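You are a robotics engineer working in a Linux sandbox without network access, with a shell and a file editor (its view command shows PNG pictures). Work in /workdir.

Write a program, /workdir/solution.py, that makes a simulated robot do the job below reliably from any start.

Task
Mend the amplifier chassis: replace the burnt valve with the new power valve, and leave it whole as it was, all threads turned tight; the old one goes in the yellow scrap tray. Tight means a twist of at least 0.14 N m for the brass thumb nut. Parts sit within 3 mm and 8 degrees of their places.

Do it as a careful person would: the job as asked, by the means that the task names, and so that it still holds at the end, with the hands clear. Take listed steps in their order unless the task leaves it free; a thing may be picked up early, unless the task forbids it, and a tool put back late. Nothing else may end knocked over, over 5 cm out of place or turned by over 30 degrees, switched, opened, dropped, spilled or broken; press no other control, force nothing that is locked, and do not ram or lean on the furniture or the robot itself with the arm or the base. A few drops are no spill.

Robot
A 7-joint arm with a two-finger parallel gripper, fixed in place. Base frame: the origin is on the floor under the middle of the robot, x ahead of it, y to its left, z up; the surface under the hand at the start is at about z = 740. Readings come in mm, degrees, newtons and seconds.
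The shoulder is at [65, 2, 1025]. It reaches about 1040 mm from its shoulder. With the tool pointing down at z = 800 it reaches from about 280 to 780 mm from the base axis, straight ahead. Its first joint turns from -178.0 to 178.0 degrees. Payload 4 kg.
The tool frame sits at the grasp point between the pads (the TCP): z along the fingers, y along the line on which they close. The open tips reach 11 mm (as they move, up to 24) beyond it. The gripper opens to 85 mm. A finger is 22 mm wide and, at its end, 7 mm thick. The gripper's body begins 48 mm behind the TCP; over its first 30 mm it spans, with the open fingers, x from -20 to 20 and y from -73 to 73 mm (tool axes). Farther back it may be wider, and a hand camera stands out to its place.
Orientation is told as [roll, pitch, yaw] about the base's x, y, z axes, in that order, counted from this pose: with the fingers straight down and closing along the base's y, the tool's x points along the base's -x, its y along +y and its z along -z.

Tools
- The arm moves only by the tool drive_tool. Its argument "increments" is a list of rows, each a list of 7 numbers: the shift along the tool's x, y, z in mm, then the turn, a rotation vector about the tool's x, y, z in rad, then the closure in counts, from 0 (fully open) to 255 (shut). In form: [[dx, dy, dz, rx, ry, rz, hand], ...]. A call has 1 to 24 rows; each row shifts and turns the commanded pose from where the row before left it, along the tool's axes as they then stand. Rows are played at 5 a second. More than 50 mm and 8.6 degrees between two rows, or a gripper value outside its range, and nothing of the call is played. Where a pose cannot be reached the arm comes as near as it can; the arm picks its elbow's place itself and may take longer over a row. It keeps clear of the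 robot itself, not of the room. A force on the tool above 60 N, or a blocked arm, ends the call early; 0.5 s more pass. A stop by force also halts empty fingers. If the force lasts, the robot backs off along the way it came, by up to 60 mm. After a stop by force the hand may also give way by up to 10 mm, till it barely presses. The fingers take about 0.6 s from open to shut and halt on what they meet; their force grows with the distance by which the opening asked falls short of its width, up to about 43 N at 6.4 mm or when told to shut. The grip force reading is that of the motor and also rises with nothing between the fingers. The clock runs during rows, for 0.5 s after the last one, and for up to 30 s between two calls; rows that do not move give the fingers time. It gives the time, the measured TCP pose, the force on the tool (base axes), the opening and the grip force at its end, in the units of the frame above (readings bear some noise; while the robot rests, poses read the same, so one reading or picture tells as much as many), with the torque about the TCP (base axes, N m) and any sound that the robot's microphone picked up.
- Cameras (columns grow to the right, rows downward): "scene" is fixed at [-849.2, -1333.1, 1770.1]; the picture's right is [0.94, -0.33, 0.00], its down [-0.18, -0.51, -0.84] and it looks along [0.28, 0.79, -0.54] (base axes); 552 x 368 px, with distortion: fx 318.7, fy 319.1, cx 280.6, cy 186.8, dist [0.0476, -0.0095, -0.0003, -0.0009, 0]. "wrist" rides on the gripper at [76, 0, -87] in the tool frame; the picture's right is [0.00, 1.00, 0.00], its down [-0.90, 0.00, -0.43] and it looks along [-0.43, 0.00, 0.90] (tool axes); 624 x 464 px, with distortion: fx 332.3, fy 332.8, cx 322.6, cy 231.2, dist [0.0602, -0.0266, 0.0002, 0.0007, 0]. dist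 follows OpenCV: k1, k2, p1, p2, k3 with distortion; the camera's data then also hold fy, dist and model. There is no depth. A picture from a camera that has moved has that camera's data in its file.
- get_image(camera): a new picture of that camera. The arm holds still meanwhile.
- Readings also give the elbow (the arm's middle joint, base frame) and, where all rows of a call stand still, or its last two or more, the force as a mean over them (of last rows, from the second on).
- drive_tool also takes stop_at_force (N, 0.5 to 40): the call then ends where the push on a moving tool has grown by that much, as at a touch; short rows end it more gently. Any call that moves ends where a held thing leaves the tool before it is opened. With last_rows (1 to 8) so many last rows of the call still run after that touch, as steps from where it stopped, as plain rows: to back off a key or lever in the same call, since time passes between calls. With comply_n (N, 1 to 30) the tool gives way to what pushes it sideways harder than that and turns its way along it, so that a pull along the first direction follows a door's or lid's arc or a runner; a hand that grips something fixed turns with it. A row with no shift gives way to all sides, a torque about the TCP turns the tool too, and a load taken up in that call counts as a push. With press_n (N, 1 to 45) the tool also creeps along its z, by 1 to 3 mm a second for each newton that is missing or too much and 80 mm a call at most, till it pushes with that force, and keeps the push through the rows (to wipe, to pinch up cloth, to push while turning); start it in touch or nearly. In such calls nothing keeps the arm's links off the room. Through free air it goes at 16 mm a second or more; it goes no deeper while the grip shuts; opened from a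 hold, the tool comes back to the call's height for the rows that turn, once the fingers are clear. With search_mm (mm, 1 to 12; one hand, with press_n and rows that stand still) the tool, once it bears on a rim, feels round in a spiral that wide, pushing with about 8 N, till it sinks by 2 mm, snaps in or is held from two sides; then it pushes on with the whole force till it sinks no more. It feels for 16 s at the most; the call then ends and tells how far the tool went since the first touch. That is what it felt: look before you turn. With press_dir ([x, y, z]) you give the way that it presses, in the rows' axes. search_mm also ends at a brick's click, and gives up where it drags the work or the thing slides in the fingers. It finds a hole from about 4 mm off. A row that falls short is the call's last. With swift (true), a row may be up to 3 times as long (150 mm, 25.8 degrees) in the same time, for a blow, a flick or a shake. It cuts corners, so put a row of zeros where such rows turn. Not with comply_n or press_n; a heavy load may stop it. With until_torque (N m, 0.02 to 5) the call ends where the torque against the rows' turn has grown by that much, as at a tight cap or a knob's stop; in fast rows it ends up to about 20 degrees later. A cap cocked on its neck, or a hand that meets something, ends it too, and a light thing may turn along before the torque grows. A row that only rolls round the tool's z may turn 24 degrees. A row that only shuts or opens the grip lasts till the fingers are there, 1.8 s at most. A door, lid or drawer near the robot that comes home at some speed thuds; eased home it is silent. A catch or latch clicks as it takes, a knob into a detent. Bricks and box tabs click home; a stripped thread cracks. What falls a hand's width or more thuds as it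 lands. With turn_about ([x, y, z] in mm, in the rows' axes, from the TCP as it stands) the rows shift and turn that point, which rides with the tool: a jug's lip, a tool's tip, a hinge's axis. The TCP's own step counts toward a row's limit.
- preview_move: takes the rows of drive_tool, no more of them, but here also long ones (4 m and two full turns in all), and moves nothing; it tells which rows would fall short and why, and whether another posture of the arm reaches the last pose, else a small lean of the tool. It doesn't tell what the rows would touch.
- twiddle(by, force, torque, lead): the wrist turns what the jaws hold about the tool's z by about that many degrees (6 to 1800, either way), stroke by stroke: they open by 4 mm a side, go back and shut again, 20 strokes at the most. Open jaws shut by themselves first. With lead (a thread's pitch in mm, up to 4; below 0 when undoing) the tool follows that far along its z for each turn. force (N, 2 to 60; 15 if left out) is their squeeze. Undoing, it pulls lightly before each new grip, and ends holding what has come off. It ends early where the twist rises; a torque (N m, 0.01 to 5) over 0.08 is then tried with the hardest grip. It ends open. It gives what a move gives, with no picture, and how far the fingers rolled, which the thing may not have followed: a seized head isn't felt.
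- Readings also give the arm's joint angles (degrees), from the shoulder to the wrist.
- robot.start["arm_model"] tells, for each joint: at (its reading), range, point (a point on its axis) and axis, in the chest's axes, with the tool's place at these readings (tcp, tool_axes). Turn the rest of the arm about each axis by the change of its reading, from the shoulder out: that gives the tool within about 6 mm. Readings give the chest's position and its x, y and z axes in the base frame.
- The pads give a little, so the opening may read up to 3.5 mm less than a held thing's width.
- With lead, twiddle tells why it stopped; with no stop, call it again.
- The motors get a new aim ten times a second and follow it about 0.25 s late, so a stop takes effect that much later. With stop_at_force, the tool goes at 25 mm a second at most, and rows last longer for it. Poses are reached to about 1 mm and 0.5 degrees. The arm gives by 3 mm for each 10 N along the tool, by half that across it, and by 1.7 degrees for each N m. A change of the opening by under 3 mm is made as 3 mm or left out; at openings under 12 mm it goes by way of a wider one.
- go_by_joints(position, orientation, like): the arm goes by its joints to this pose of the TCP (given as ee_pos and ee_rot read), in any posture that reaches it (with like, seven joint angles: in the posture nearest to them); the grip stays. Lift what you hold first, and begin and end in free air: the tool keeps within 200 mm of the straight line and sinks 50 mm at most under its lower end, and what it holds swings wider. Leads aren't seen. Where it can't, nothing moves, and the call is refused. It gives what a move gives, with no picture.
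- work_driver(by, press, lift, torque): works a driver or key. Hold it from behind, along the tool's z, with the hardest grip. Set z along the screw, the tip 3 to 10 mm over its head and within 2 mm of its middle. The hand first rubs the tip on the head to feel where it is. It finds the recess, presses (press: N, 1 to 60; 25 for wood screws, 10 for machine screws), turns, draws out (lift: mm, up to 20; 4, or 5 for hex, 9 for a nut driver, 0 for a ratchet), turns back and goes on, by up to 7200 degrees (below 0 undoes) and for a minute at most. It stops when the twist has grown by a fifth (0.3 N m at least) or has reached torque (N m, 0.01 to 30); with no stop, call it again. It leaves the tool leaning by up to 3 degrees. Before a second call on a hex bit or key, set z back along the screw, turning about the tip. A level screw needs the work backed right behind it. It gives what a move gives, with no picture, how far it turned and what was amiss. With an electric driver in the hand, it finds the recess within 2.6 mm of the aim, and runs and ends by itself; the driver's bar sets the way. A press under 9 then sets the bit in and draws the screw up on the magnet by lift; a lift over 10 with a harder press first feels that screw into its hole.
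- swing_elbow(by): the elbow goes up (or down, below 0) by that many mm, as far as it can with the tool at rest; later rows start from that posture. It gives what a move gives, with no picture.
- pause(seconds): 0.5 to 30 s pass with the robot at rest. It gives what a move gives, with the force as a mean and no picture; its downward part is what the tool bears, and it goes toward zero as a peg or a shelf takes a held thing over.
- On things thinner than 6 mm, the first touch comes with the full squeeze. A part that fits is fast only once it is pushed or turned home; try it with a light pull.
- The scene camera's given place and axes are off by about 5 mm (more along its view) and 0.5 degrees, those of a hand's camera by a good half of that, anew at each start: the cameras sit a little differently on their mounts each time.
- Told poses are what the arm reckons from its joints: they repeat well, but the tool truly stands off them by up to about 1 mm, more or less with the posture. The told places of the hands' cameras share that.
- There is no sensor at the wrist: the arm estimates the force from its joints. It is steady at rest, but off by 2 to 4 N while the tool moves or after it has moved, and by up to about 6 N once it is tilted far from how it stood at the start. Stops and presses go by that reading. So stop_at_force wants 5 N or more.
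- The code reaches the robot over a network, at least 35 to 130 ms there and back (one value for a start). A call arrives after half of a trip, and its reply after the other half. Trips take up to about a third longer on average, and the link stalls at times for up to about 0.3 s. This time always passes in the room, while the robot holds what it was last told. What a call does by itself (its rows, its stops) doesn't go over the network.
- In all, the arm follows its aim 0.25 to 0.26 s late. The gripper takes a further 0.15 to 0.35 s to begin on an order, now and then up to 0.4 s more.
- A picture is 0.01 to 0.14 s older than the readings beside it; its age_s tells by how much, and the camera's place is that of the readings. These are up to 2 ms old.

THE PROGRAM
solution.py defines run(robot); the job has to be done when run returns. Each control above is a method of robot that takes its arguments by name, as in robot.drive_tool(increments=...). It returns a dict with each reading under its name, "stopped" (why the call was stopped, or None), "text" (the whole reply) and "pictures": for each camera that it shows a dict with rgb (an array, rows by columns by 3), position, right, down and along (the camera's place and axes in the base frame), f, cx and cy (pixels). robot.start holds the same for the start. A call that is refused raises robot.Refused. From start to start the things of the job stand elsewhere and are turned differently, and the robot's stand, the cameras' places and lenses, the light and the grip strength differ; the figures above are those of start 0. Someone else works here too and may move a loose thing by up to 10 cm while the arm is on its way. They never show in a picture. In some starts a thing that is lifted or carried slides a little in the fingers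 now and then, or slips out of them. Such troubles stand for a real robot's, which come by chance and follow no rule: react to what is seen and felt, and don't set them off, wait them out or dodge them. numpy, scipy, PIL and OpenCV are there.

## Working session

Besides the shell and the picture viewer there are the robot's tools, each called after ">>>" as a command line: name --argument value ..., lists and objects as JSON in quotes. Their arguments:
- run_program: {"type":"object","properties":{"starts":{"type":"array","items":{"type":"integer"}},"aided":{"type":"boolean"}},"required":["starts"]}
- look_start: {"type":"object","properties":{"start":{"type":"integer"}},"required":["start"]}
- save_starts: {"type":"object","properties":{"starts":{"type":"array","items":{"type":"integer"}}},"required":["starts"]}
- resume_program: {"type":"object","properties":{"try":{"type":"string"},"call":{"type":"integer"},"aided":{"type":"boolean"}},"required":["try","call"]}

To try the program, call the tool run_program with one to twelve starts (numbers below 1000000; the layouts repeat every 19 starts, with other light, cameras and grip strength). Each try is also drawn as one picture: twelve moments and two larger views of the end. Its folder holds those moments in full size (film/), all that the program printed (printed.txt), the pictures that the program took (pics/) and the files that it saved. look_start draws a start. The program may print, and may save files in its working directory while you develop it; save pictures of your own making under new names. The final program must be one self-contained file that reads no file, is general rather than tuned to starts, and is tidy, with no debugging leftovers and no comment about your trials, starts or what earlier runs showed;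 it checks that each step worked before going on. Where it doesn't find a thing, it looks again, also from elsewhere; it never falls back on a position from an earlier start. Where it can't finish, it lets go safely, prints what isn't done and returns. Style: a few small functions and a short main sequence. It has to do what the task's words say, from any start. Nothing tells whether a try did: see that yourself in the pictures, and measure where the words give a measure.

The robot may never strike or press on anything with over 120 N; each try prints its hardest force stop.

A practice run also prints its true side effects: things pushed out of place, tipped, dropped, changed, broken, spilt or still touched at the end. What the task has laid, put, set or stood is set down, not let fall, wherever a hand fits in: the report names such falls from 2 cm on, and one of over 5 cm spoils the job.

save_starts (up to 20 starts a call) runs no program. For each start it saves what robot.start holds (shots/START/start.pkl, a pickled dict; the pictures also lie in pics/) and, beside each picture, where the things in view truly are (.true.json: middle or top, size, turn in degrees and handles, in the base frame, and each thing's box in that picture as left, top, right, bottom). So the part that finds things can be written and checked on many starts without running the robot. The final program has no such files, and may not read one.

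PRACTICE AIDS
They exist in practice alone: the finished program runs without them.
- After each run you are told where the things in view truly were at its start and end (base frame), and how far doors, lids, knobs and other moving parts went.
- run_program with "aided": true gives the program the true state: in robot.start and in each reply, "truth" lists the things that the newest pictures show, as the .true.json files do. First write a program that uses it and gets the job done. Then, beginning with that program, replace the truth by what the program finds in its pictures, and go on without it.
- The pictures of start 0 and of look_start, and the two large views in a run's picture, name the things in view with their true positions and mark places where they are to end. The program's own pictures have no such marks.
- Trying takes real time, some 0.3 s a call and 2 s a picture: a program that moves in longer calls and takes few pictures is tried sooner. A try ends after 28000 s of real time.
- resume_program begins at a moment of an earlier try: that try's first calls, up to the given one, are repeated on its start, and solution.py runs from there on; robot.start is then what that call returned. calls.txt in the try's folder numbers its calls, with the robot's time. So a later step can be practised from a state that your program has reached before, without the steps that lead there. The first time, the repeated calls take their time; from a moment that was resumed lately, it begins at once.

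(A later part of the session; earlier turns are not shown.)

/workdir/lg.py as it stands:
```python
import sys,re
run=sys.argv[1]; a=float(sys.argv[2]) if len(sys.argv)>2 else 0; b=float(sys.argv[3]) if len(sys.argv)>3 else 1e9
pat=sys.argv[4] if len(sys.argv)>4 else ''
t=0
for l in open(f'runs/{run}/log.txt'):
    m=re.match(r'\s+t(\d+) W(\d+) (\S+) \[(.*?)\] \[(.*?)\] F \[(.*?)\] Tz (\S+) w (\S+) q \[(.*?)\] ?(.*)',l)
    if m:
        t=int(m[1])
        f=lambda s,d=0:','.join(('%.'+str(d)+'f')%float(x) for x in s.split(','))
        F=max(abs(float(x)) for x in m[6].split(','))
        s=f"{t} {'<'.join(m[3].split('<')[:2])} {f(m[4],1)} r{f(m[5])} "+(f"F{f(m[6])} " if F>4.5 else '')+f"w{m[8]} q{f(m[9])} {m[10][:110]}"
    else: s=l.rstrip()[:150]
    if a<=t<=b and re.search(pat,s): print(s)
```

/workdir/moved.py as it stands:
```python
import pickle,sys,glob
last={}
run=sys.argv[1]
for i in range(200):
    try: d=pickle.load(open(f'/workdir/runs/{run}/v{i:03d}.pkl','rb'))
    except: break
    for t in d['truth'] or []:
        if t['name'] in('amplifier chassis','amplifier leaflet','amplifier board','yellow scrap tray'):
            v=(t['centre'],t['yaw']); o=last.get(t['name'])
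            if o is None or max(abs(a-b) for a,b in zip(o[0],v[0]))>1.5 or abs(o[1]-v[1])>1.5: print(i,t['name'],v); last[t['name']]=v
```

View /workdir/pics/a.png

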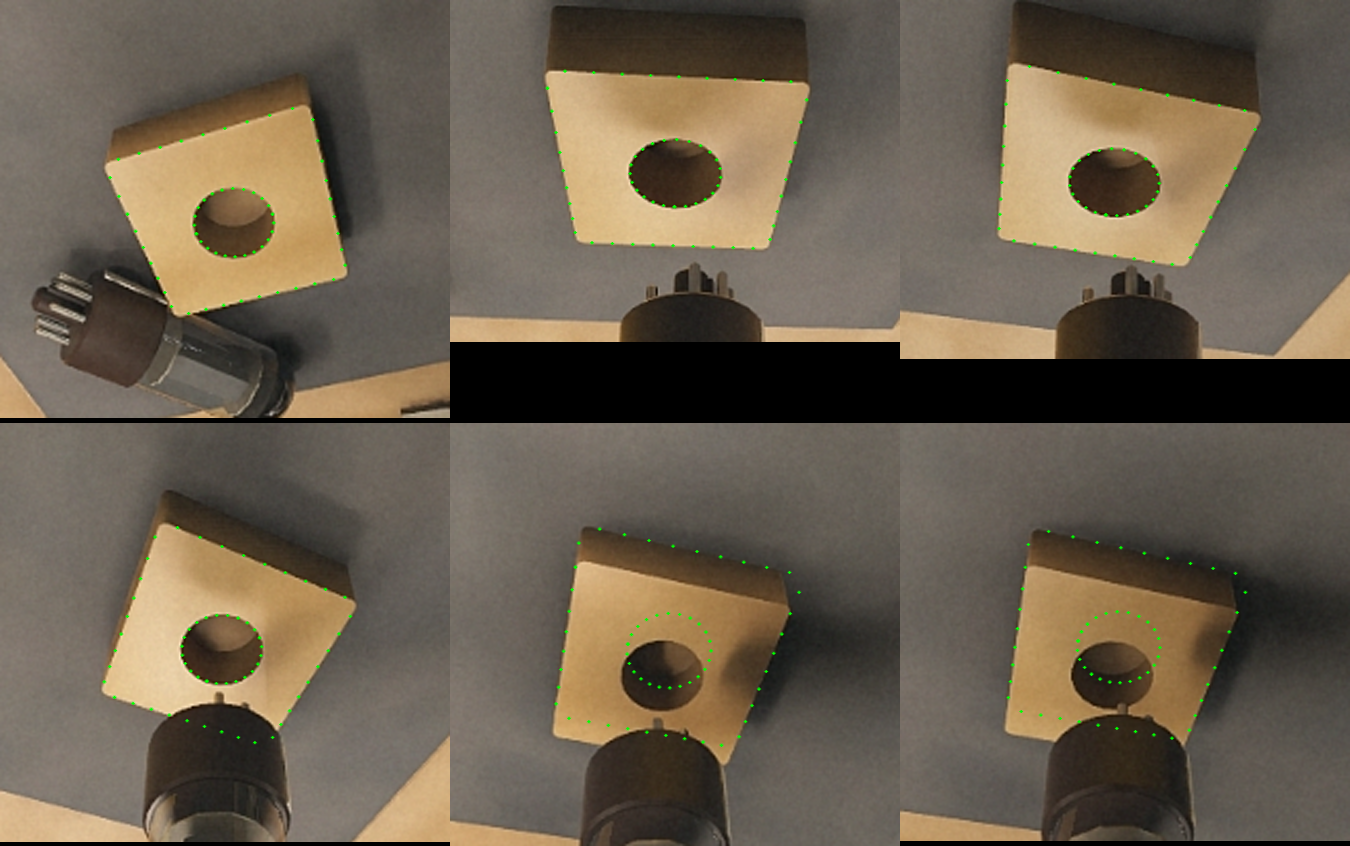

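```bash
cd /workdir && python3 moved.py 018_start16; python3 lg.py 018_start16 470 760 | cut -c1-190
```

```text
0 amplifier chassis ([547.0, -414.0, 829.0], -97.0)
2 amplifier board ([488.0, -502.0, 753.0], -135.0)
2 amplifier leaflet ([749.0, -649.0, 873.0], -129.0)
2 yellow scrap tray ([278.0, -606.0, 762.0], -135.0)
470 move<put_down 594.5,-241.9,775.6 r0,0,-75 w22.1 q-27,53,-6,74,6,52,125 stopped in row 9: the force on the tool changed by as much as was asked; the commanded pose now lies on the ro
471 grip<release 594.5,-241.9,775.6 r0,0,-75 w31.6 q-27,53,-6,74,6,52,125 
472 move<draw_back 594.6,-242.0,831.1 r0,0,-75 w31.6 q-28,49,-7,71,6,59,125 
474 grip<plan_grasp 594.7,-242.0,830.0 r0,0,-75 w58.3 q-28,49,-7,71,6,59,125 
475 move<travel 594.6,-241.4,953.4 r0,0,-75 w58.3 q-28,42,-8,61,5,76,125 
477 move<travel 523.8,-411.9,956.0 r0,0,-97 w58.3 q-43,47,-3,50,2,81,123 
  [look 27] reach_for<take<remove_guard
478 move<settle 523.9,-411.9,939.5 r0,-0,-96 w58.3 q-43,47,-3,53,2,79,123 
479 by_joints<settle 523.8,-411.9,939.7 r0,-0,-96 w58.3 q-43,47,-3,53,2,79,123 
481 move<reach_for 524.0,-412.0,901.3 r0,-0,-96 w58.3 q-43,49,-4,57,3,73,123 
483 grip<take 523.9,-411.8,901.1 r0,-0,-96 w46.0 q-43,49,-3,57,3,73,123 
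485 move<lift 523.9,-412.0,926.2 r0,-0,-96 w46.0 q-43,48,-4,54,3,77,123 
487 move<travel 523.7,-411.7,957.6 r-0,0,-96 w46.0 q-43,47,-4,50,3,82,123 
493 by_joints<swing 396.1,-554.3,958.2 r-0,-0,135 w46.0 q-58,52,1,39,-1,87,14 
495 move<travel 396.3,-554.1,805.5 r-0,0,135 w46.0 q-58,58,1,54,-1,66,14 
498 move<put_down 396.7,-554.6,775.1 r-0,-0,135 w46.0 q-58,61,1,55,-1,63,14 stopped in row 9: the force on the tool changed by as much as was asked; the commanded pose now lies on the ro
499 grip<release 396.7,-554.7,775.1 r-0,-0,135 w55.6 q-58,61,1,55,-1,63,14 
500 move<draw_back 396.1,-553.7,829.5 r-0,-0,135 w55.6 q-58,57,1,53,-1,69,14 
503 move<travel 479.4,-400.2,986.5 r0,17,165 w55.6 q-56,30,-11,80,-4,54,33 
  [look 28] view_of<tell_valves_apart
506 move<travel 257.3,-564.6,964.5 r0,18,120 w55.6 q-70,31,4,82,-8,49,18 
  [look 29] view_of<find<find_loose<scrap_burnt_valve
509 grip<plan_grasp 256.5,-564.2,964.4 r0,18,120 w36.4 q-70,31,4,82,-8,49,18 
514 by_joints<swing 471.4,-434.5,957.1 r0,-45,-6 w36.4 q-63,31,1,100,-65,42,-72 
515 move<travel 471.7,-434.4,911.4 r0,-45,-7 w36.4 q-65,35,0,103,-72,38,-63 
  [look 30] reach_for<take<scrap_burnt_valve
517 move<travel 471.6,-434.1,957.1 r0,-45,-7 w36.4 q-63,31,2,100,-66,42,-72 
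521 by_joints<swing 491.5,-379.0,1029.3 r0,18,135 w36.4 q-41,25,-1,80,2,57,-5 
  [look 31] view_of<find<find_chassis
525 move<travel 279.5,-559.4,963.7 r-0,17,90 w36.4 q-56,32,14,80,-2,51,-21 
  [look 32] view_of<find<find_loose<scrap_burnt_valve
527 move<travel 312.1,-573.7,1073.0 r0,18,45 w36.4 q-48,44,29,41,-4,91,-66 
  [look 33] view_of<find<find_loose<scrap_burnt_valve
529 move<travel 312.2,-571.1,963.7 r0,18,45 w36.4 q-44,45,29,59,-4,72,-68 
  [look 34] view_of<find<find_loose<scrap_burnt_valve
530 grip<plan_grasp 311.9,-571.3,964.1 r0,18,45 w36.4 q-44,45,29,59,-4,72,-68 
534 by_joints<swing 471.8,-434.2,957.8 r-0,-45,-6 w36.4 q-63,31,2,100,-66,42,-72 
535 move<travel 472.2,-433.9,915.9 r0,-45,-7 w36.4 q-65,35,-1,103,-71,38,-64 
  [look 35] reach_for<take<scrap_burnt_valve
536 move<settle 483.2,-435.0,904.1 r0,-45,-7 w36.4 q-64,37,-1,102,-73,37,-63 
537 by_joints<settle 483.2,-434.9,904.0 r0,-45,-7 w36.4 q-64,37,-1,102,-73,36,-62 
539 move<reach_for 510.3,-438.1,876.8 r0,-45,-7 w36.4 q-62,41,-3,100,-76,33,-60 
540 grip<take 510.1,-438.5,876.7 r0,-45,-7 w28.1 q-62,41,-3,100,-76,33,-60 
542 move<lift 510.8,-438.5,901.2 r-0,-45,-7 w28.1 q-61,38,-1,99,-73,35,-66 heard: pop
544 move<travel 510.9,-438.6,1013.7 r0,-45,-7 w28.1 q-56,28,6,91,-58,46,-87 
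550 by_joints<swing 266.6,-560.2,986.7 r-0,18,105 w28.1 q-68,29,1,80,1,52,-6 
551 move<travel 266.9,-560.5,964.7 r-0,18,105 w28.1 q-68,30,1,82,1,48,-6 
  [look 36] view_of<find<find_loose<scrap_burnt_valve
553 move<travel 298.9,-577.4,820.8 r-0,37,55 w28.1 q-28,56,40,85,4,34,-77 
556 move<put_down 298.7,-577.9,788.6 r-0,37,55 F-2,0,5 w28.1 q-28,59,40,85,3,31,-79 
558 grip<release 298.8,-577.8,788.8 r-0,38,55 w36.8 q-28,59,40,86,3,31,-79 
559 move<draw_back 316.9,-550.1,830.2 r0,37,55 w36.8 q-24,54,42,87,4,36,-79 
560 move<travel 302.2,-565.2,884.2 r0,18,60 w36.8 q-45,44,25,76,-3,52,-55 
  [look 37] view_of<scrap_burnt_valve
562 move<travel 302.0,-565.1,959.3 r0,18,60 w36.8 q-45,40,26,69,-2,62,-54 
572 by_joints<swing 404.9,-654.2,958.8 r0,-23,-120 w36.8 q-53,61,0,25,20,84,113 
572 move<travel 404.7,-654.2,912.5 r0,-23,-120 w36.8 q-53,61,0,33,20,76,110 
  [look 38] view_of<find_standing_spare<find_spare<ready_spare
574 grip<plan_grasp 404.7,-654.3,912.7 r0,-23,-120 w36.8 q-53,61,0,33,20,76,110 
574 grip<plan_grasp 404.7,-654.3,912.6 r0,-23,-120 w36.8 q-53,61,0,33,20,76,110 
576 move<travel 407.7,-659.3,879.6 r0,-35,-126 w36.8 q-46,64,8,39,27,69,95 
  [look 39] reach_for<take<fit_spare
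577 move<settle 402.4,-665.6,864.1 r0,-35,-126 w36.8 q-47,65,8,39,27,68,95 
577 by_joints<settle 402.7,-665.4,864.3 r0,-35,-126 w36.8 q-47,65,8,39,27,68,95 
580 move<reach_for 389.4,-683.3,832.7 r0,-35,-126 w36.8 q-48,68,8,38,27,65,95 
581 grip<take 390.4,-683.6,833.7 r0,-35,-126 w28.3 q-48,68,8,38,27,66,95 
583 move<lift 390.0,-683.5,857.6 r0,-35,-126 w28.3 q-49,67,8,36,27,68,96 
585 move<travel 373.0,-646.9,1013.3 r0,-35,-126 w28.1 q-48,53,8,37,27,79,103 
587 by_joints<swing 244.2,-380.1,1122.1 r0,0,-136 w28.1 q-63,14,0,75,0,90,108 
600 by_joints<swing 364.7,-294.3,1121.9 r-0,0,2 w27.1 q-42,14,2,75,0,89,-133 
603 by_joints<swing 512.6,-437.9,1014.7 r0,-35,-7 w27.1 q-56,30,0,82,-35,49,-110 
604 move<travel 512.7,-438.3,917.0 r0,-35,-7 w27.1 q-59,37,-3,90,-42,36,-99 
  [look 40] check_load<check_stripe<plug_in<fit_spare
605 move<settle 514.0,-440.0,893.9 r0,-33,5 w27.1 q-61,42,-5,83,-38,44,-91 
606 by_joints<settle 514.0,-439.9,893.9 r0,-33,5 w27.1 q-61,42,-5,83,-38,44,-91 
608 move<lower 514.2,-440.0,888.4 r0,-33,5 w27.1 q-61,42,-5,83,-38,44,-90 stopped in row 8: the force on the tool changed by as much as was asked; the commanded pose now lies on the ro
614 press<lower 514.8,-439.9,885.2 r-0,-34,5 w27.1 q-61,43,-5,84,-39,43,-89 the tool went since the first touch: [0.6, 0.1, -2.7] | stopped in row 8: it sank and bears again, or is held 
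615 by_joints<press 514.7,-439.9,885.3 r-0,-34,5 w27.1 q-61,43,-5,84,-39,43,-89 
617 move<plug_in 513.7,-439.7,917.7 r0,-33,5 w27.1 q-60,40,-3,82,-37,47,-93 
  [look 41] check_load<check_stripe<plug_in<fit_spare
618 move<settle 513.8,-440.6,894.8 r0,-34,5 w27.1 q-60,42,-4,83,-39,45,-90 
619 by_joints<settle 513.7,-440.2,894.0 r0,-34,5 w27.1 q-60,42,-4,83,-39,45,-90 
621 move<lower 514.1,-440.8,888.4 r0,-34,5 w27.1 q-61,43,-4,83,-39,45,-90 stopped in row 7: the force on the tool changed by as much as was asked; the commanded pose now lies on the ro
630 press<lower 508.6,-438.6,882.2 r-2,-36,8 w27.1 q-64,43,-7,87,-43,41,-82 the tool went since the first touch: [-5.9, 2.0, -3.2] | stopped in row 8: it sank and bears again, or is held
630 by_joints<press 508.5,-438.6,882.3 r-2,-36,8 w27.1 q-64,43,-7,87,-43,41,-82 
633 press<plug_in 508.7,-439.1,880.0 r-2,-36,8 F-6,3,24 w27.1 q-64,43,-8,87,-43,41,-81 
634 by_joints<press 508.6,-439.2,880.8 r-2,-36,8 w27.1 q-64,43,-7,87,-43,41,-81 
636 move<plug_in 513.5,-440.3,917.3 r0,-34,6 w27.1 q-60,40,-2,81,-39,48,-91 
  [look 42] check_load<check_stripe<plug_in<fit_spare
637 move<settle 513.7,-441.1,894.2 r0,-32,11 w27.1 q-59,44,-2,78,-36,51,-89 
638 by_joints<settle 513.8,-441.2,894.0 r0,-32,11 w27.1 q-59,44,-2,78,-36,51,-89 
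640 move<lower 514.2,-441.2,888.5 r0,-32,11 w27.1 q-59,44,-2,79,-37,50,-88 stopped in row 6: the force on the tool changed by as much as was asked; the commanded pose now lies on the ro
654 press<lower 506.4,-439.4,882.4 r-2,-36,11 F1,-1,5 w27.1 q-63,43,-6,85,-43,44,-80 the tool went since the first touch: [-7.6, 1.5, -5.2] | stopped in row 8: it sank and bears again, or is
655 by_joints<press 506.4,-439.3,882.5 r-2,-36,11 w27.1 q-63,43,-6,85,-43,44,-80 
658 press<plug_in 506.2,-439.4,881.7 r-2,-36,11 F-4,3,24 w27.1 q-64,43,-6,85,-43,43,-79 
658 by_joints<press 506.1,-439.7,882.2 r-2,-36,11 w27.1 q-64,43,-6,85,-43,43,-79 
661 move<plug_in 514.3,-440.8,917.6 r0,-32,10 w27.1 q-58,42,0,77,-37,53,-90 
  [look 43] check_load<check_stripe<plug_in<fit_spare
662 move<settle 513.4,-441.0,894.2 r1,-31,6 w27.1 q-57,42,0,80,-38,48,-93 
663 by_joints<settle 513.0,-440.9,894.7 r1,-31,6 w27.1 q-57,42,0,80,-38,49,-93 
665 move<lower 514.0,-441.2,887.0 r1,-31,6 w27.1 q-57,43,0,81,-38,48,-92 stopped in row 7: the force on the tool changed by as much as was asked; the commanded pose now lies on the ro
682 press<lower 515.8,-437.0,882.5 r-3,-31,9 F-4,-4,8 w27.1 q-56,42,0,84,-40,43,-87 the tool went since the first touch: [1.5, 4.4, -4.1]
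683 by_joints<press 515.7,-437.0,882.9 r-3,-31,9 w27.1 q-56,42,0,84,-40,43,-87 
685 press<plug_in 515.6,-436.8,880.9 r-4,-31,9 F-6,4,23 w27.1 q-56,42,0,85,-41,42,-86 
686 by_joints<press 515.6,-437.1,881.3 r-4,-32,9 w27.1 q-56,42,0,85,-41,42,-86 
688 move<plug_in 514.0,-440.7,918.0 r1,-31,6 w27.1 q-55,40,3,79,-38,52,-94 
  [look 44] check_load<check_stripe<plug_in<fit_spare
689 move<settle 513.8,-441.4,894.4 r0,-32,14 w27.1 q-58,45,0,76,-38,54,-85 
690 by_joints<settle 513.8,-441.3,894.3 r0,-32,14 w27.1 q-58,45,0,77,-38,54,-85 
692 move<lower 513.7,-442.2,890.1 r0,-32,14 w27.1 q-58,45,0,77,-38,54,-84 stopped in row 5: the force on the tool changed by as much as was asked; the commanded pose now lies on the ro
707 press<lower 511.7,-437.8,882.4 r-2,-33,11 w27.1 q-58,43,0,84,-43,46,-82 the tool went since the first touch: [-2.3, 3.3, -6.8] | stopped in row 8: it sank and bears again, or is held
708 by_joints<press 511.8,-437.8,882.6 r-3,-33,11 w27.1 q-58,43,0,84,-43,45,-82 
710 press<plug_in 511.7,-438.1,880.2 r-3,-34,12 F-6,6,23 w27.1 q-59,43,0,84,-43,44,-81 
710 by_joints<press 511.5,-438.0,880.7 r-3,-34,11 w27.1 q-59,43,0,85,-44,44,-81 
713 move<plug_in 514.2,-441.5,917.2 r-0,-32,14 w27.1 q-57,43,2,75,-38,57,-86 
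  [look 45] check_load<check_stripe<plug_in<fit_spare
714 move<settle 514.1,-440.6,895.7 r0,-31,2 w27.1 q-54,41,4,84,-42,46,-92 
715 by_joints<settle 514.0,-440.8,895.7 r0,-31,2 w27.1 q-54,41,3,84,-42,46,-92 
717 move<lower 515.3,-440.5,889.7 r0,-31,2 w27.1 q-54,41,3,84,-43,45,-92 stopped in row 7: the force on the tool changed by as much as was asked; the commanded pose now lies on the ro
734 press<lower 515.9,-440.1,888.6 r-0,-31,3 F-3,-3,11 w26.8 q-53,41,4,84,-43,45,-91 the tool went since the first touch: [0.7, 0.7, -1.0]
735 by_joints<press 515.7,-440.0,888.9 r-0,-31,3 w26.8 q-54,41,4,84,-43,45,-90 
737 move<plug_in 515.2,-441.0,919.0 r-0,-31,2 w26.8 q-52,39,6,82,-42,49,-94 
739 move<travel 515.3,-440.5,1016.0 r-0,-31,2 w26.8 q-50,33,10,73,-37,61,-104 
743 by_joints<swing 512.8,-367.0,1029.5 r0,18,105 w26.8 q-31,28,2,73,11,64,-45 
  [look 46] view_of<find<find_chassis
746 move<travel 524.4,-365.9,1148.0 r0,17,90 w26.8 q-27,33,7,44,10,92,-55 
  [look 47] view_of<find<find_chassis
749 move<travel 523.3,-366.5,1029.6 r-0,17,90 w26.8 q-27,32,5,67,12,71,-60 
  [look 48] view_of<find<find_chassis
  [look 49] view_of<find<find_chassis
752 move<travel 523.6,-365.6,1147.9 r0,17,90 w26.8 q-27,33,6,44,10,92,-55 
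  [look 50] view_of<find<find_chassis
755 move<travel 523.0,-365.8,1029.8 r-0,17,90 w26.8 q-26,32,7,67,11,71,-60 
  [look 51] view_of<find<find_chassis
  [look 52] view_of<find<find_chassis
```

```bash
cd /workdir && wc -l src/* && cat src/10_base.py src/20_hand.py src/25_parts.py
```

```text
   96 src/10_base.py
  122 src/20_hand.py
  136 src/25_parts.py
  241 src/30_view.py
  238 src/40_arm.py
  149 src/50_find.py
  119 src/60_handle.py
  284 src/70_job.py
 1385 total
"""Replace the burnt valve of the amplifier chassis and close it up again.

Lengths are in mm and angles in degrees. A pose is a 4 x 4 matrix in the base frame.
"""
from contextlib import suppress
from dataclasses import dataclass
from functools import lru_cache, partial
from itertools import product

import cv2
import numpy as np
from scipy.optimize import least_squares
from scipy.spatial.transform import Rotation


class Failed(Exception):
    """A step that could not be done."""


# ---------------------------------------------------------------- geometry

def shift(x=0.0, y=0.0, z=0.0):
    pose = np.eye(4)
    pose[:3, 3] = x, y, z
    return pose


def turn(axis, degrees):
    i, j = {"x": (1, 2), "y": (2, 0), "z": (0, 1)}[axis]
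    c, s = np.cos(np.radians(degrees)), np.sin(np.radians(degrees))
    pose = np.eye(4)
    pose[i, i], pose[i, j], pose[j, i], pose[j, j] = c, -s, s, c
    return pose


def flat(x, y, yaw=0.0, z=0.0):
    return shift(x, y, z) @ turn("z", yaw)


def twist(six):
    """The pose of a shift and a rotation vector."""
    pose = shift(*six[:3])
    pose[:3, :3] = Rotation.from_rotvec(six[3:], degrees=True).as_matrix()
    return pose


inv = np.linalg.inv
norm = np.linalg.norm


def place(pose, points):
    return np.asarray(points, float) @ pose[:3, :3].T + pose[:3, 3]


def wrap(degrees):
    return (degrees + 180) % 360 - 180


def bearing(vector):
    return np.degrees(np.arctan2(vector[1], vector[0]))


def yaw_of(pose):
    return bearing(pose[:2, 0])


def facing(pose, yaw):
    """The pose, or the same turned half round, whichever has its x nearer to the yaw."""
    return pose if abs(wrap(yaw_of(pose) - yaw)) <= 90 else pose @ turn("z", 180)


def gap(a, b):
    """Distance and angle between two poses."""
    step = inv(a) @ b
    return norm(step[:3, 3]), np.degrees(Rotation.from_matrix(step[:3, :3]).magnitude())


def between(a, b, part):
    step = inv(a) @ b
    return a @ twist(part * np.r_[step[:3, 3], Rotation.from_matrix(step[:3, :3]).as_rotvec(degrees=True)])


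def circle(x, y, z, radius, count=36):
    angle = np.linspace(0, 2 * np.pi, count + 1)
    return np.c_[x + radius * np.cos(angle), y + radius * np.sin(angle), np.full(count + 1, z)]


def line(a, b, count=12):
    return np.linspace(a, b, count + 1)


def rectangle(x, y, z, length, width, count=12):
    """The four sides of a rectangle without their corners."""
    a, b, c, d = length / 2, width / 2, length / 2 - 4, width / 2 - 4
    return ([line((x - c, y + s, z), (x + c, y + s, z), count) for s in (-b, b)]
            + [line((x + s, y - d, z), (x + s, y + d, z), count) for s in (-a, a)])


# ---------------------------------------------------------------- the robot's shape and reach

DOWN = turn("y", 180)
SHOULDER = np.array([60.0, 0.0, 1025.0])
UPPER_ARM, FOREARM, HAND = 420.7, 314.4, 309.5
JOINT_LOW = np.array([-175, -126, -175, 2, -175, -117, -175])
JOINT_HIGH = np.array([175, 126, 175, 145, 175, 117, 175])
CAMERA = shift(76, 0, -87) @ turn("y", -25.5)
OPEN = 85.3


def fingertip(opening):
    """How far the fingers reach beyond the TCP."""
    return np.sqrt(57.15 ** 2 - (opening / 2 - 5.2) ** 2) - 32.5


def finger_boxes(opening):
    """Pad, finger and links of both sides as (low, high) corners in the tool frame."""
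    y, z = opening / 2, fingertip(opening)
    right = [((-11, y, z - 38), (11, y + 7.5, z)),
             ((-9, y + 6, z - 38), (9, y + 14, z - 14)),
             ((-14, y + 3, z - 52), (14, y + 16, z - 37)),
             ((-14, y + 3, z - 72), (14, y + 33, z - 44)),
             ((-20, y + 1, z - 72), (20, y + 14, z - 45))]
    return right + [((a[0], -b[1], a[2]), (b[0], -a[1], b[2])) for a, b in right]


def box_points(low, high, pitch):
    """Points all over the surface of a box."""
    axes = [np.linspace(a, b, int(np.ceil((b - a) / pitch)) + 1) for a, b in zip(low, high)]
    grid = np.stack(np.meshgrid(*axes), -1).reshape(-1, 3)
    return grid[((grid == low) | (grid == high)).any(axis=1)]


@lru_cache(maxsize=None)
def hand_points(opening):
    """The surface of fingers, gripper body, camera and wrist in the tool frame."""
    bulk = [((-20, -68, -100), (20, 68, -48)), ((30, -32, -135), (102, 32, -76))]
    rings = [circle(0, 0, z, 40 if z > -140 else 50, 16) for z in range(-78, -370, -24)]
    return np.vstack([box_points(low, high, 6) for low, high in finger_boxes(opening)]
                     + [box_points(low, high, 16) for low, high in bulk] + rings)


def unit(vectors):
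    return vectors / (norm(vectors, axis=-1, keepdims=True) + 1e-9)


def dot(a, b):
    return np.sum(a * b, axis=-1)


def joint_angles(poses, swings):
    """Joint angles [swing, pose, joint] with the elbow swung aside from upright; NaN where out of reach."""
    poses = np.asarray(poses)
    tool_y, tool_z = poses[:, :3, 1], poses[:, :3, 2]
    wrist = poses[:, :3, 3] - HAND * tool_z - SHOULDER
    far, out = norm(wrist, axis=1, keepdims=True), unit(wrist)
    along = (UPPER_ARM ** 2 - FOREARM ** 2 + far ** 2) / (2 * far)
    aside = np.sqrt(np.where(along < UPPER_ARM, UPPER_ARM ** 2 - along ** 2, np.nan))
    up = unit([0, 0, 1] - out[:, 2:] * out)
    swing = np.radians(swings)[:, None, None]
    elbow = along * out + aside * (np.cos(swing) * up + np.sin(swing) * np.cross(out, up))
    upper, fore = unit(elbow), unit(wrist - elbow)
    axis4 = unit(np.cross(upper, fore))
    axis2, axis6 = (axis * np.where(dot(axis, axis4) < 0, -1, 1)[..., None]
                    for axis in (unit(np.cross([0, 0, 1], upper)), unit(np.cross(fore, tool_z))))
    z, y = np.array([0, 0, 1]), np.array([0, 1, 0])
    turns = ((y, axis2, z), (z, upper, axis2), (axis2, axis4, -upper), (upper, fore, axis4),
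             (axis4, axis6, -fore), (fore, tool_z, axis6), (axis6, -tool_y, -tool_z))
    return np.degrees(np.stack([np.arctan2(dot(np.cross(a, b), axis), dot(a, b)) for a, b, axis in turns], -1))


def tool_pose(q):
    return (shift(*SHOULDER) @ turn("z", q[0]) @ turn("y", q[1]) @ turn("z", -q[2]) @ shift(z=UPPER_ARM)
            @ turn("y", q[3]) @ turn("z", -q[4]) @ shift(z=FOREARM)
            @ turn("y", q[5]) @ turn("z", 180 - q[6]) @ shift(z=HAND))


def posture(poses):
    """The least strained way through neighbouring poses: its strain (inf if none) and its joint angles."""
    swings = np.arange(-40, 41, 10)
    q = joint_angles(poses, swings)
    margin = np.nan_to_num(np.minimum(q - JOINT_LOW, JOINT_HIGH - q)).min(axis=1)
    jump = np.nan_to_num(np.abs(np.diff(q, axis=1, prepend=q[:, :1]))).max(axis=(1, 2))
    strain = (np.abs(swings) / 25 + np.sum(np.clip(1 - margin / 30, 0, 1) ** 2, axis=1) * 4
              + np.clip(1 - np.nan_to_num(np.abs(q[..., 5])).min(axis=1) / 20, 0, 1) * 2)
    strain[(margin.min(axis=1) < 6) | (jump > 50)] = np.inf
    return strain.min(), q[np.argmin(strain)]


def steps_between(a, b, length=25, angle=8):
    far, turned = gap(a, b)
    count = max(1, int(np.ceil(max(far / length, turned / angle))))
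    return [between(a, b, i / count) for i in range(count + 1)]


@dataclass
class Solid:
    """An upright obstacle: a rectangle around the pose, grown by a radius, up to a height."""
    pose: np.ndarray
    half: tuple
    top: float
    radius: float = 0.0

    def distance(self, points):
        aside = np.abs((points[:, :2] - self.pose[:2, 3]) @ self.pose[:2, :2]) - self.half
        aside = norm(np.maximum(aside, 0), axis=1) + np.minimum(aside.max(axis=1), 0) - self.radius
        above = points[:, 2] - self.top
        return np.where((aside > 0) & (above > 0), np.hypot(aside, above), np.maximum(aside, above))


def clearance(pose, points, solids):
    """The least distance, counted up to 40 mm, from points that ride with the pose to the solids."""
    points = place(pose, points)
    least = 40.0
    for solid in solids:
        low = points[points[:, 2] < solid.top + least]
        if len(low):
            least = min(least, solid.distance(low).min())
    return least


# ---------------------------------------------------------------- the things of the job

MAT, BLOCK_TOP, TRAY_FLOOR, TRAY_RIM = 750.0, 766.5, 754.0, 774.0
PLATE, SOCKET_TOP, GUARD_TOP, STUD_TOP = 805.0, 810.0, 893.0, 908.0
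GUARD_HEIGHT, NUT_HEIGHT = 17.0, 13.0
NUT_TOP = GUARD_TOP + NUT_HEIGHT
STUD_X, SOCKET_X = 70.0, 28.0
STUDS = {"left nut": -STUD_X, "right nut": STUD_X}
BLOCK_ON_BOARD = shift(205, 60, BLOCK_TOP - MAT)
CLEAR_HEIGHT = STUD_TOP + 25
BACK = shift(z=-55)
PITCH, THREAD, SWING, TIGHT = 1.0, 6.3, 239.0, 0.25

# Board and chassis have x to the right and y to the back; the chassis has its origin between the studs.
# Nut and guard have their origin in their top face. A valve has it under its base, z up, the stripe toward -y.
LYING = turn("y", 92) @ shift(z=-31)
PIN_HOLES = place(turn("z", 22.5), circle(0, 0, 0, 8.7, 8)[:8])
RESTING = {"guard": GUARD_HEIGHT, "nut": NUT_HEIGHT, "valve": 15.1, "tray": 20.0}
WIDTH = {"guard": 46, "nut": 21, "valve": 28.5}
OPENING = {"guard": 59, "nut": 34, "valve": 36}
GRIP_HEIGHT = {"guard": 8, "nut": 13}
POINTS = {"guard": box_points((-84, -23, -GUARD_HEIGHT), (84, 23, 0), 12),
          "nut": np.vstack([circle(0, 0, z, 11, 12) for z in (0, -NUT_HEIGHT)]),
          "valve": np.vstack([circle(0, 0, z, r, 12) for z, r in
                              ((-14, 4), (-10, 10), (0, 15.4), (21, 15.4), (35, 14), (50, 14), (64, 14), (76, 5))])}


def is_upright(pose):
    return pose[2, 2] > 0.7


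def is_mounted(pose):
    return pose[2, 3] > PLATE - 1


def board_solids(board):
    """The leaflet that leans back behind the board."""
    return [Solid(board @ shift(12, 270 + 25 * i), (225, 105), 785 + 44 * i) for i in range(6)]


def block_solids(block):
    return [Solid(block, (23, 23), BLOCK_TOP, 3)]


def chassis_solids(chassis):
    """Body, knobs, the row of transformers and cans, and the two posts."""
    boxes = [(30, (130, 70), PLATE), (-48, (105, 10), 792), (72, (125, 29), 867)]
    return ([Solid(chassis @ shift(y=y), half, top) for y, half, top in boxes]
            + [Solid(chassis @ shift(x), (0, 0), top, radius)
               for x in STUDS.values() for top, radius in ((GUARD_TOP, 5.5), (STUD_TOP, 3.5))])


def tray_solids(tray):
    return ([Solid(tray, (65, 50), TRAY_FLOOR)]
            + [Solid(tray @ shift(x=x), (2, 50), TRAY_RIM) for x in (-63, 63)]
            + [Solid(tray @ shift(y=y), (65, 2), TRAY_RIM) for y in (-48, 48)])


def guard_solids(guard):
    return [Solid(guard, (84, 23), guard[2, 3])]


def nut_solids(nut):
    return [Solid(nut, (0, 0), nut[2, 3], 11)]


def valve_solids(valve):
    if is_upright(valve):
        return [Solid(flat(*valve[:2, 3]), (0, 0), valve[2, 3] + 76, 15.5)]
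    return [Solid(flat(*place(valve, (0, 0, 31))[:2], bearing(valve[:2, 2])), (32, 0), valve[2, 3] + 16, 15.5)]


def kind_of(name):
    return name.split()[-1]


def fallen(name, pose):
    """The likely pose of a thing that has fallen onto the mat from this pose."""
    level = flat(*pose[:2, 3], yaw_of(pose), MAT + RESTING[kind_of(name)])
    return level @ LYING if kind_of(name) == "valve" else level


class Bench(dict):
    """The poses of the things, by name, as last seen or left."""
    shapes = {"board": board_solids, "block": block_solids, "tray": tray_solids, "chassis": chassis_solids,
              "guard": guard_solids, "nut": nut_solids, "valve": valve_solids}

    def solids(self, but=None):
        return [Solid(np.eye(4), (2000, 2000), MAT)] + [
            solid for name, pose in self.items() if name != but for solid in self.shapes[kind_of(name)](pose)]

    def on_chassis(self, x, height):
        return self["chassis"] @ shift(x, 0, height - PLATE)

    def socket(self):
        """The socket beside the good valve."""
        good = place(inv(self["chassis"]), self["good valve"][:3, 3])
        return self.on_chassis(-SOCKET_X * np.sign(good[0]), SOCKET_TOP)


def nut_outline(eye):
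    return [circle(0, 0, 0, 11)]


def guard_outline(eye):
    slots = [line((x + side, -12, 0), (x + side, 12, 0), 2) for x in range(-45, 46, 10) for side in (-2.3, 2.3)]
    return rectangle(0, 0, 0, 167.5, 45.5, 10) + slots + [circle(x, 0, 0, 3.4, 10) for x in (-STUD_X, STUD_X)]


def socket_outline(eye):
    return [circle(0, 0, 0, 3.9, 16)] + [circle(x, y, 0, 1.35, 6) for x, y, _ in PIN_HOLES]


def chassis_outline(eye):
    return rectangle(0, 30, 0, 260, 140, 20) + [circle(-14, 72, 58, 15.4, 24), circle(30, 72, 52, 9.4, 16)]


def block_outline(eye):
    return rectangle(0, 0, 0, 52, 52, 8) + [circle(0, 0, 0, 10.6, 24)]


def valve_outline(eye):
    """Sides and rims of the base, the two mica discs and the dome's silhouette, for an eye in the valve's frame."""
    far = norm(eye[:2])
    x = 15.3 ** 2 / max(far, 16)
    curves = [line((x, y, 2), (x, y, 19), 6) for y in np.sqrt(15.3 ** 2 - x ** 2) * np.array([-1, 1])]
    angle = np.linspace(-1, 1, 13)[:, None]
    curves += [radius * (np.cos(angle * span) * (1, 0, 0) + np.sin(angle * span) * (0, 1, 0)) + (0, 0, z)
               for radius, z, span in ((15.3, 0.1, 1.3), (15.3, 20.3, 1.3), (12.3, 28.5, 0.8), (12.3, 58, 0.8))]
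    sight = np.array([far, 0, (eye[2] - 64.2) * 13.7 / 11.9])
    toward, near = unit(sight), 13.7 / norm(sight)
    rim = np.cos(angle * 1.57) * (-toward[2], 0, toward[0]) + np.sin(angle * 1.57) * (0, 1, 0)
    curves.append((near * toward + np.sqrt(1 - near ** 2) * rim) * (13.7, 13.7, 11.9) + (0, 0, 64.2))
    return [place(turn("z", bearing(eye)), curve) for curve in curves]
```

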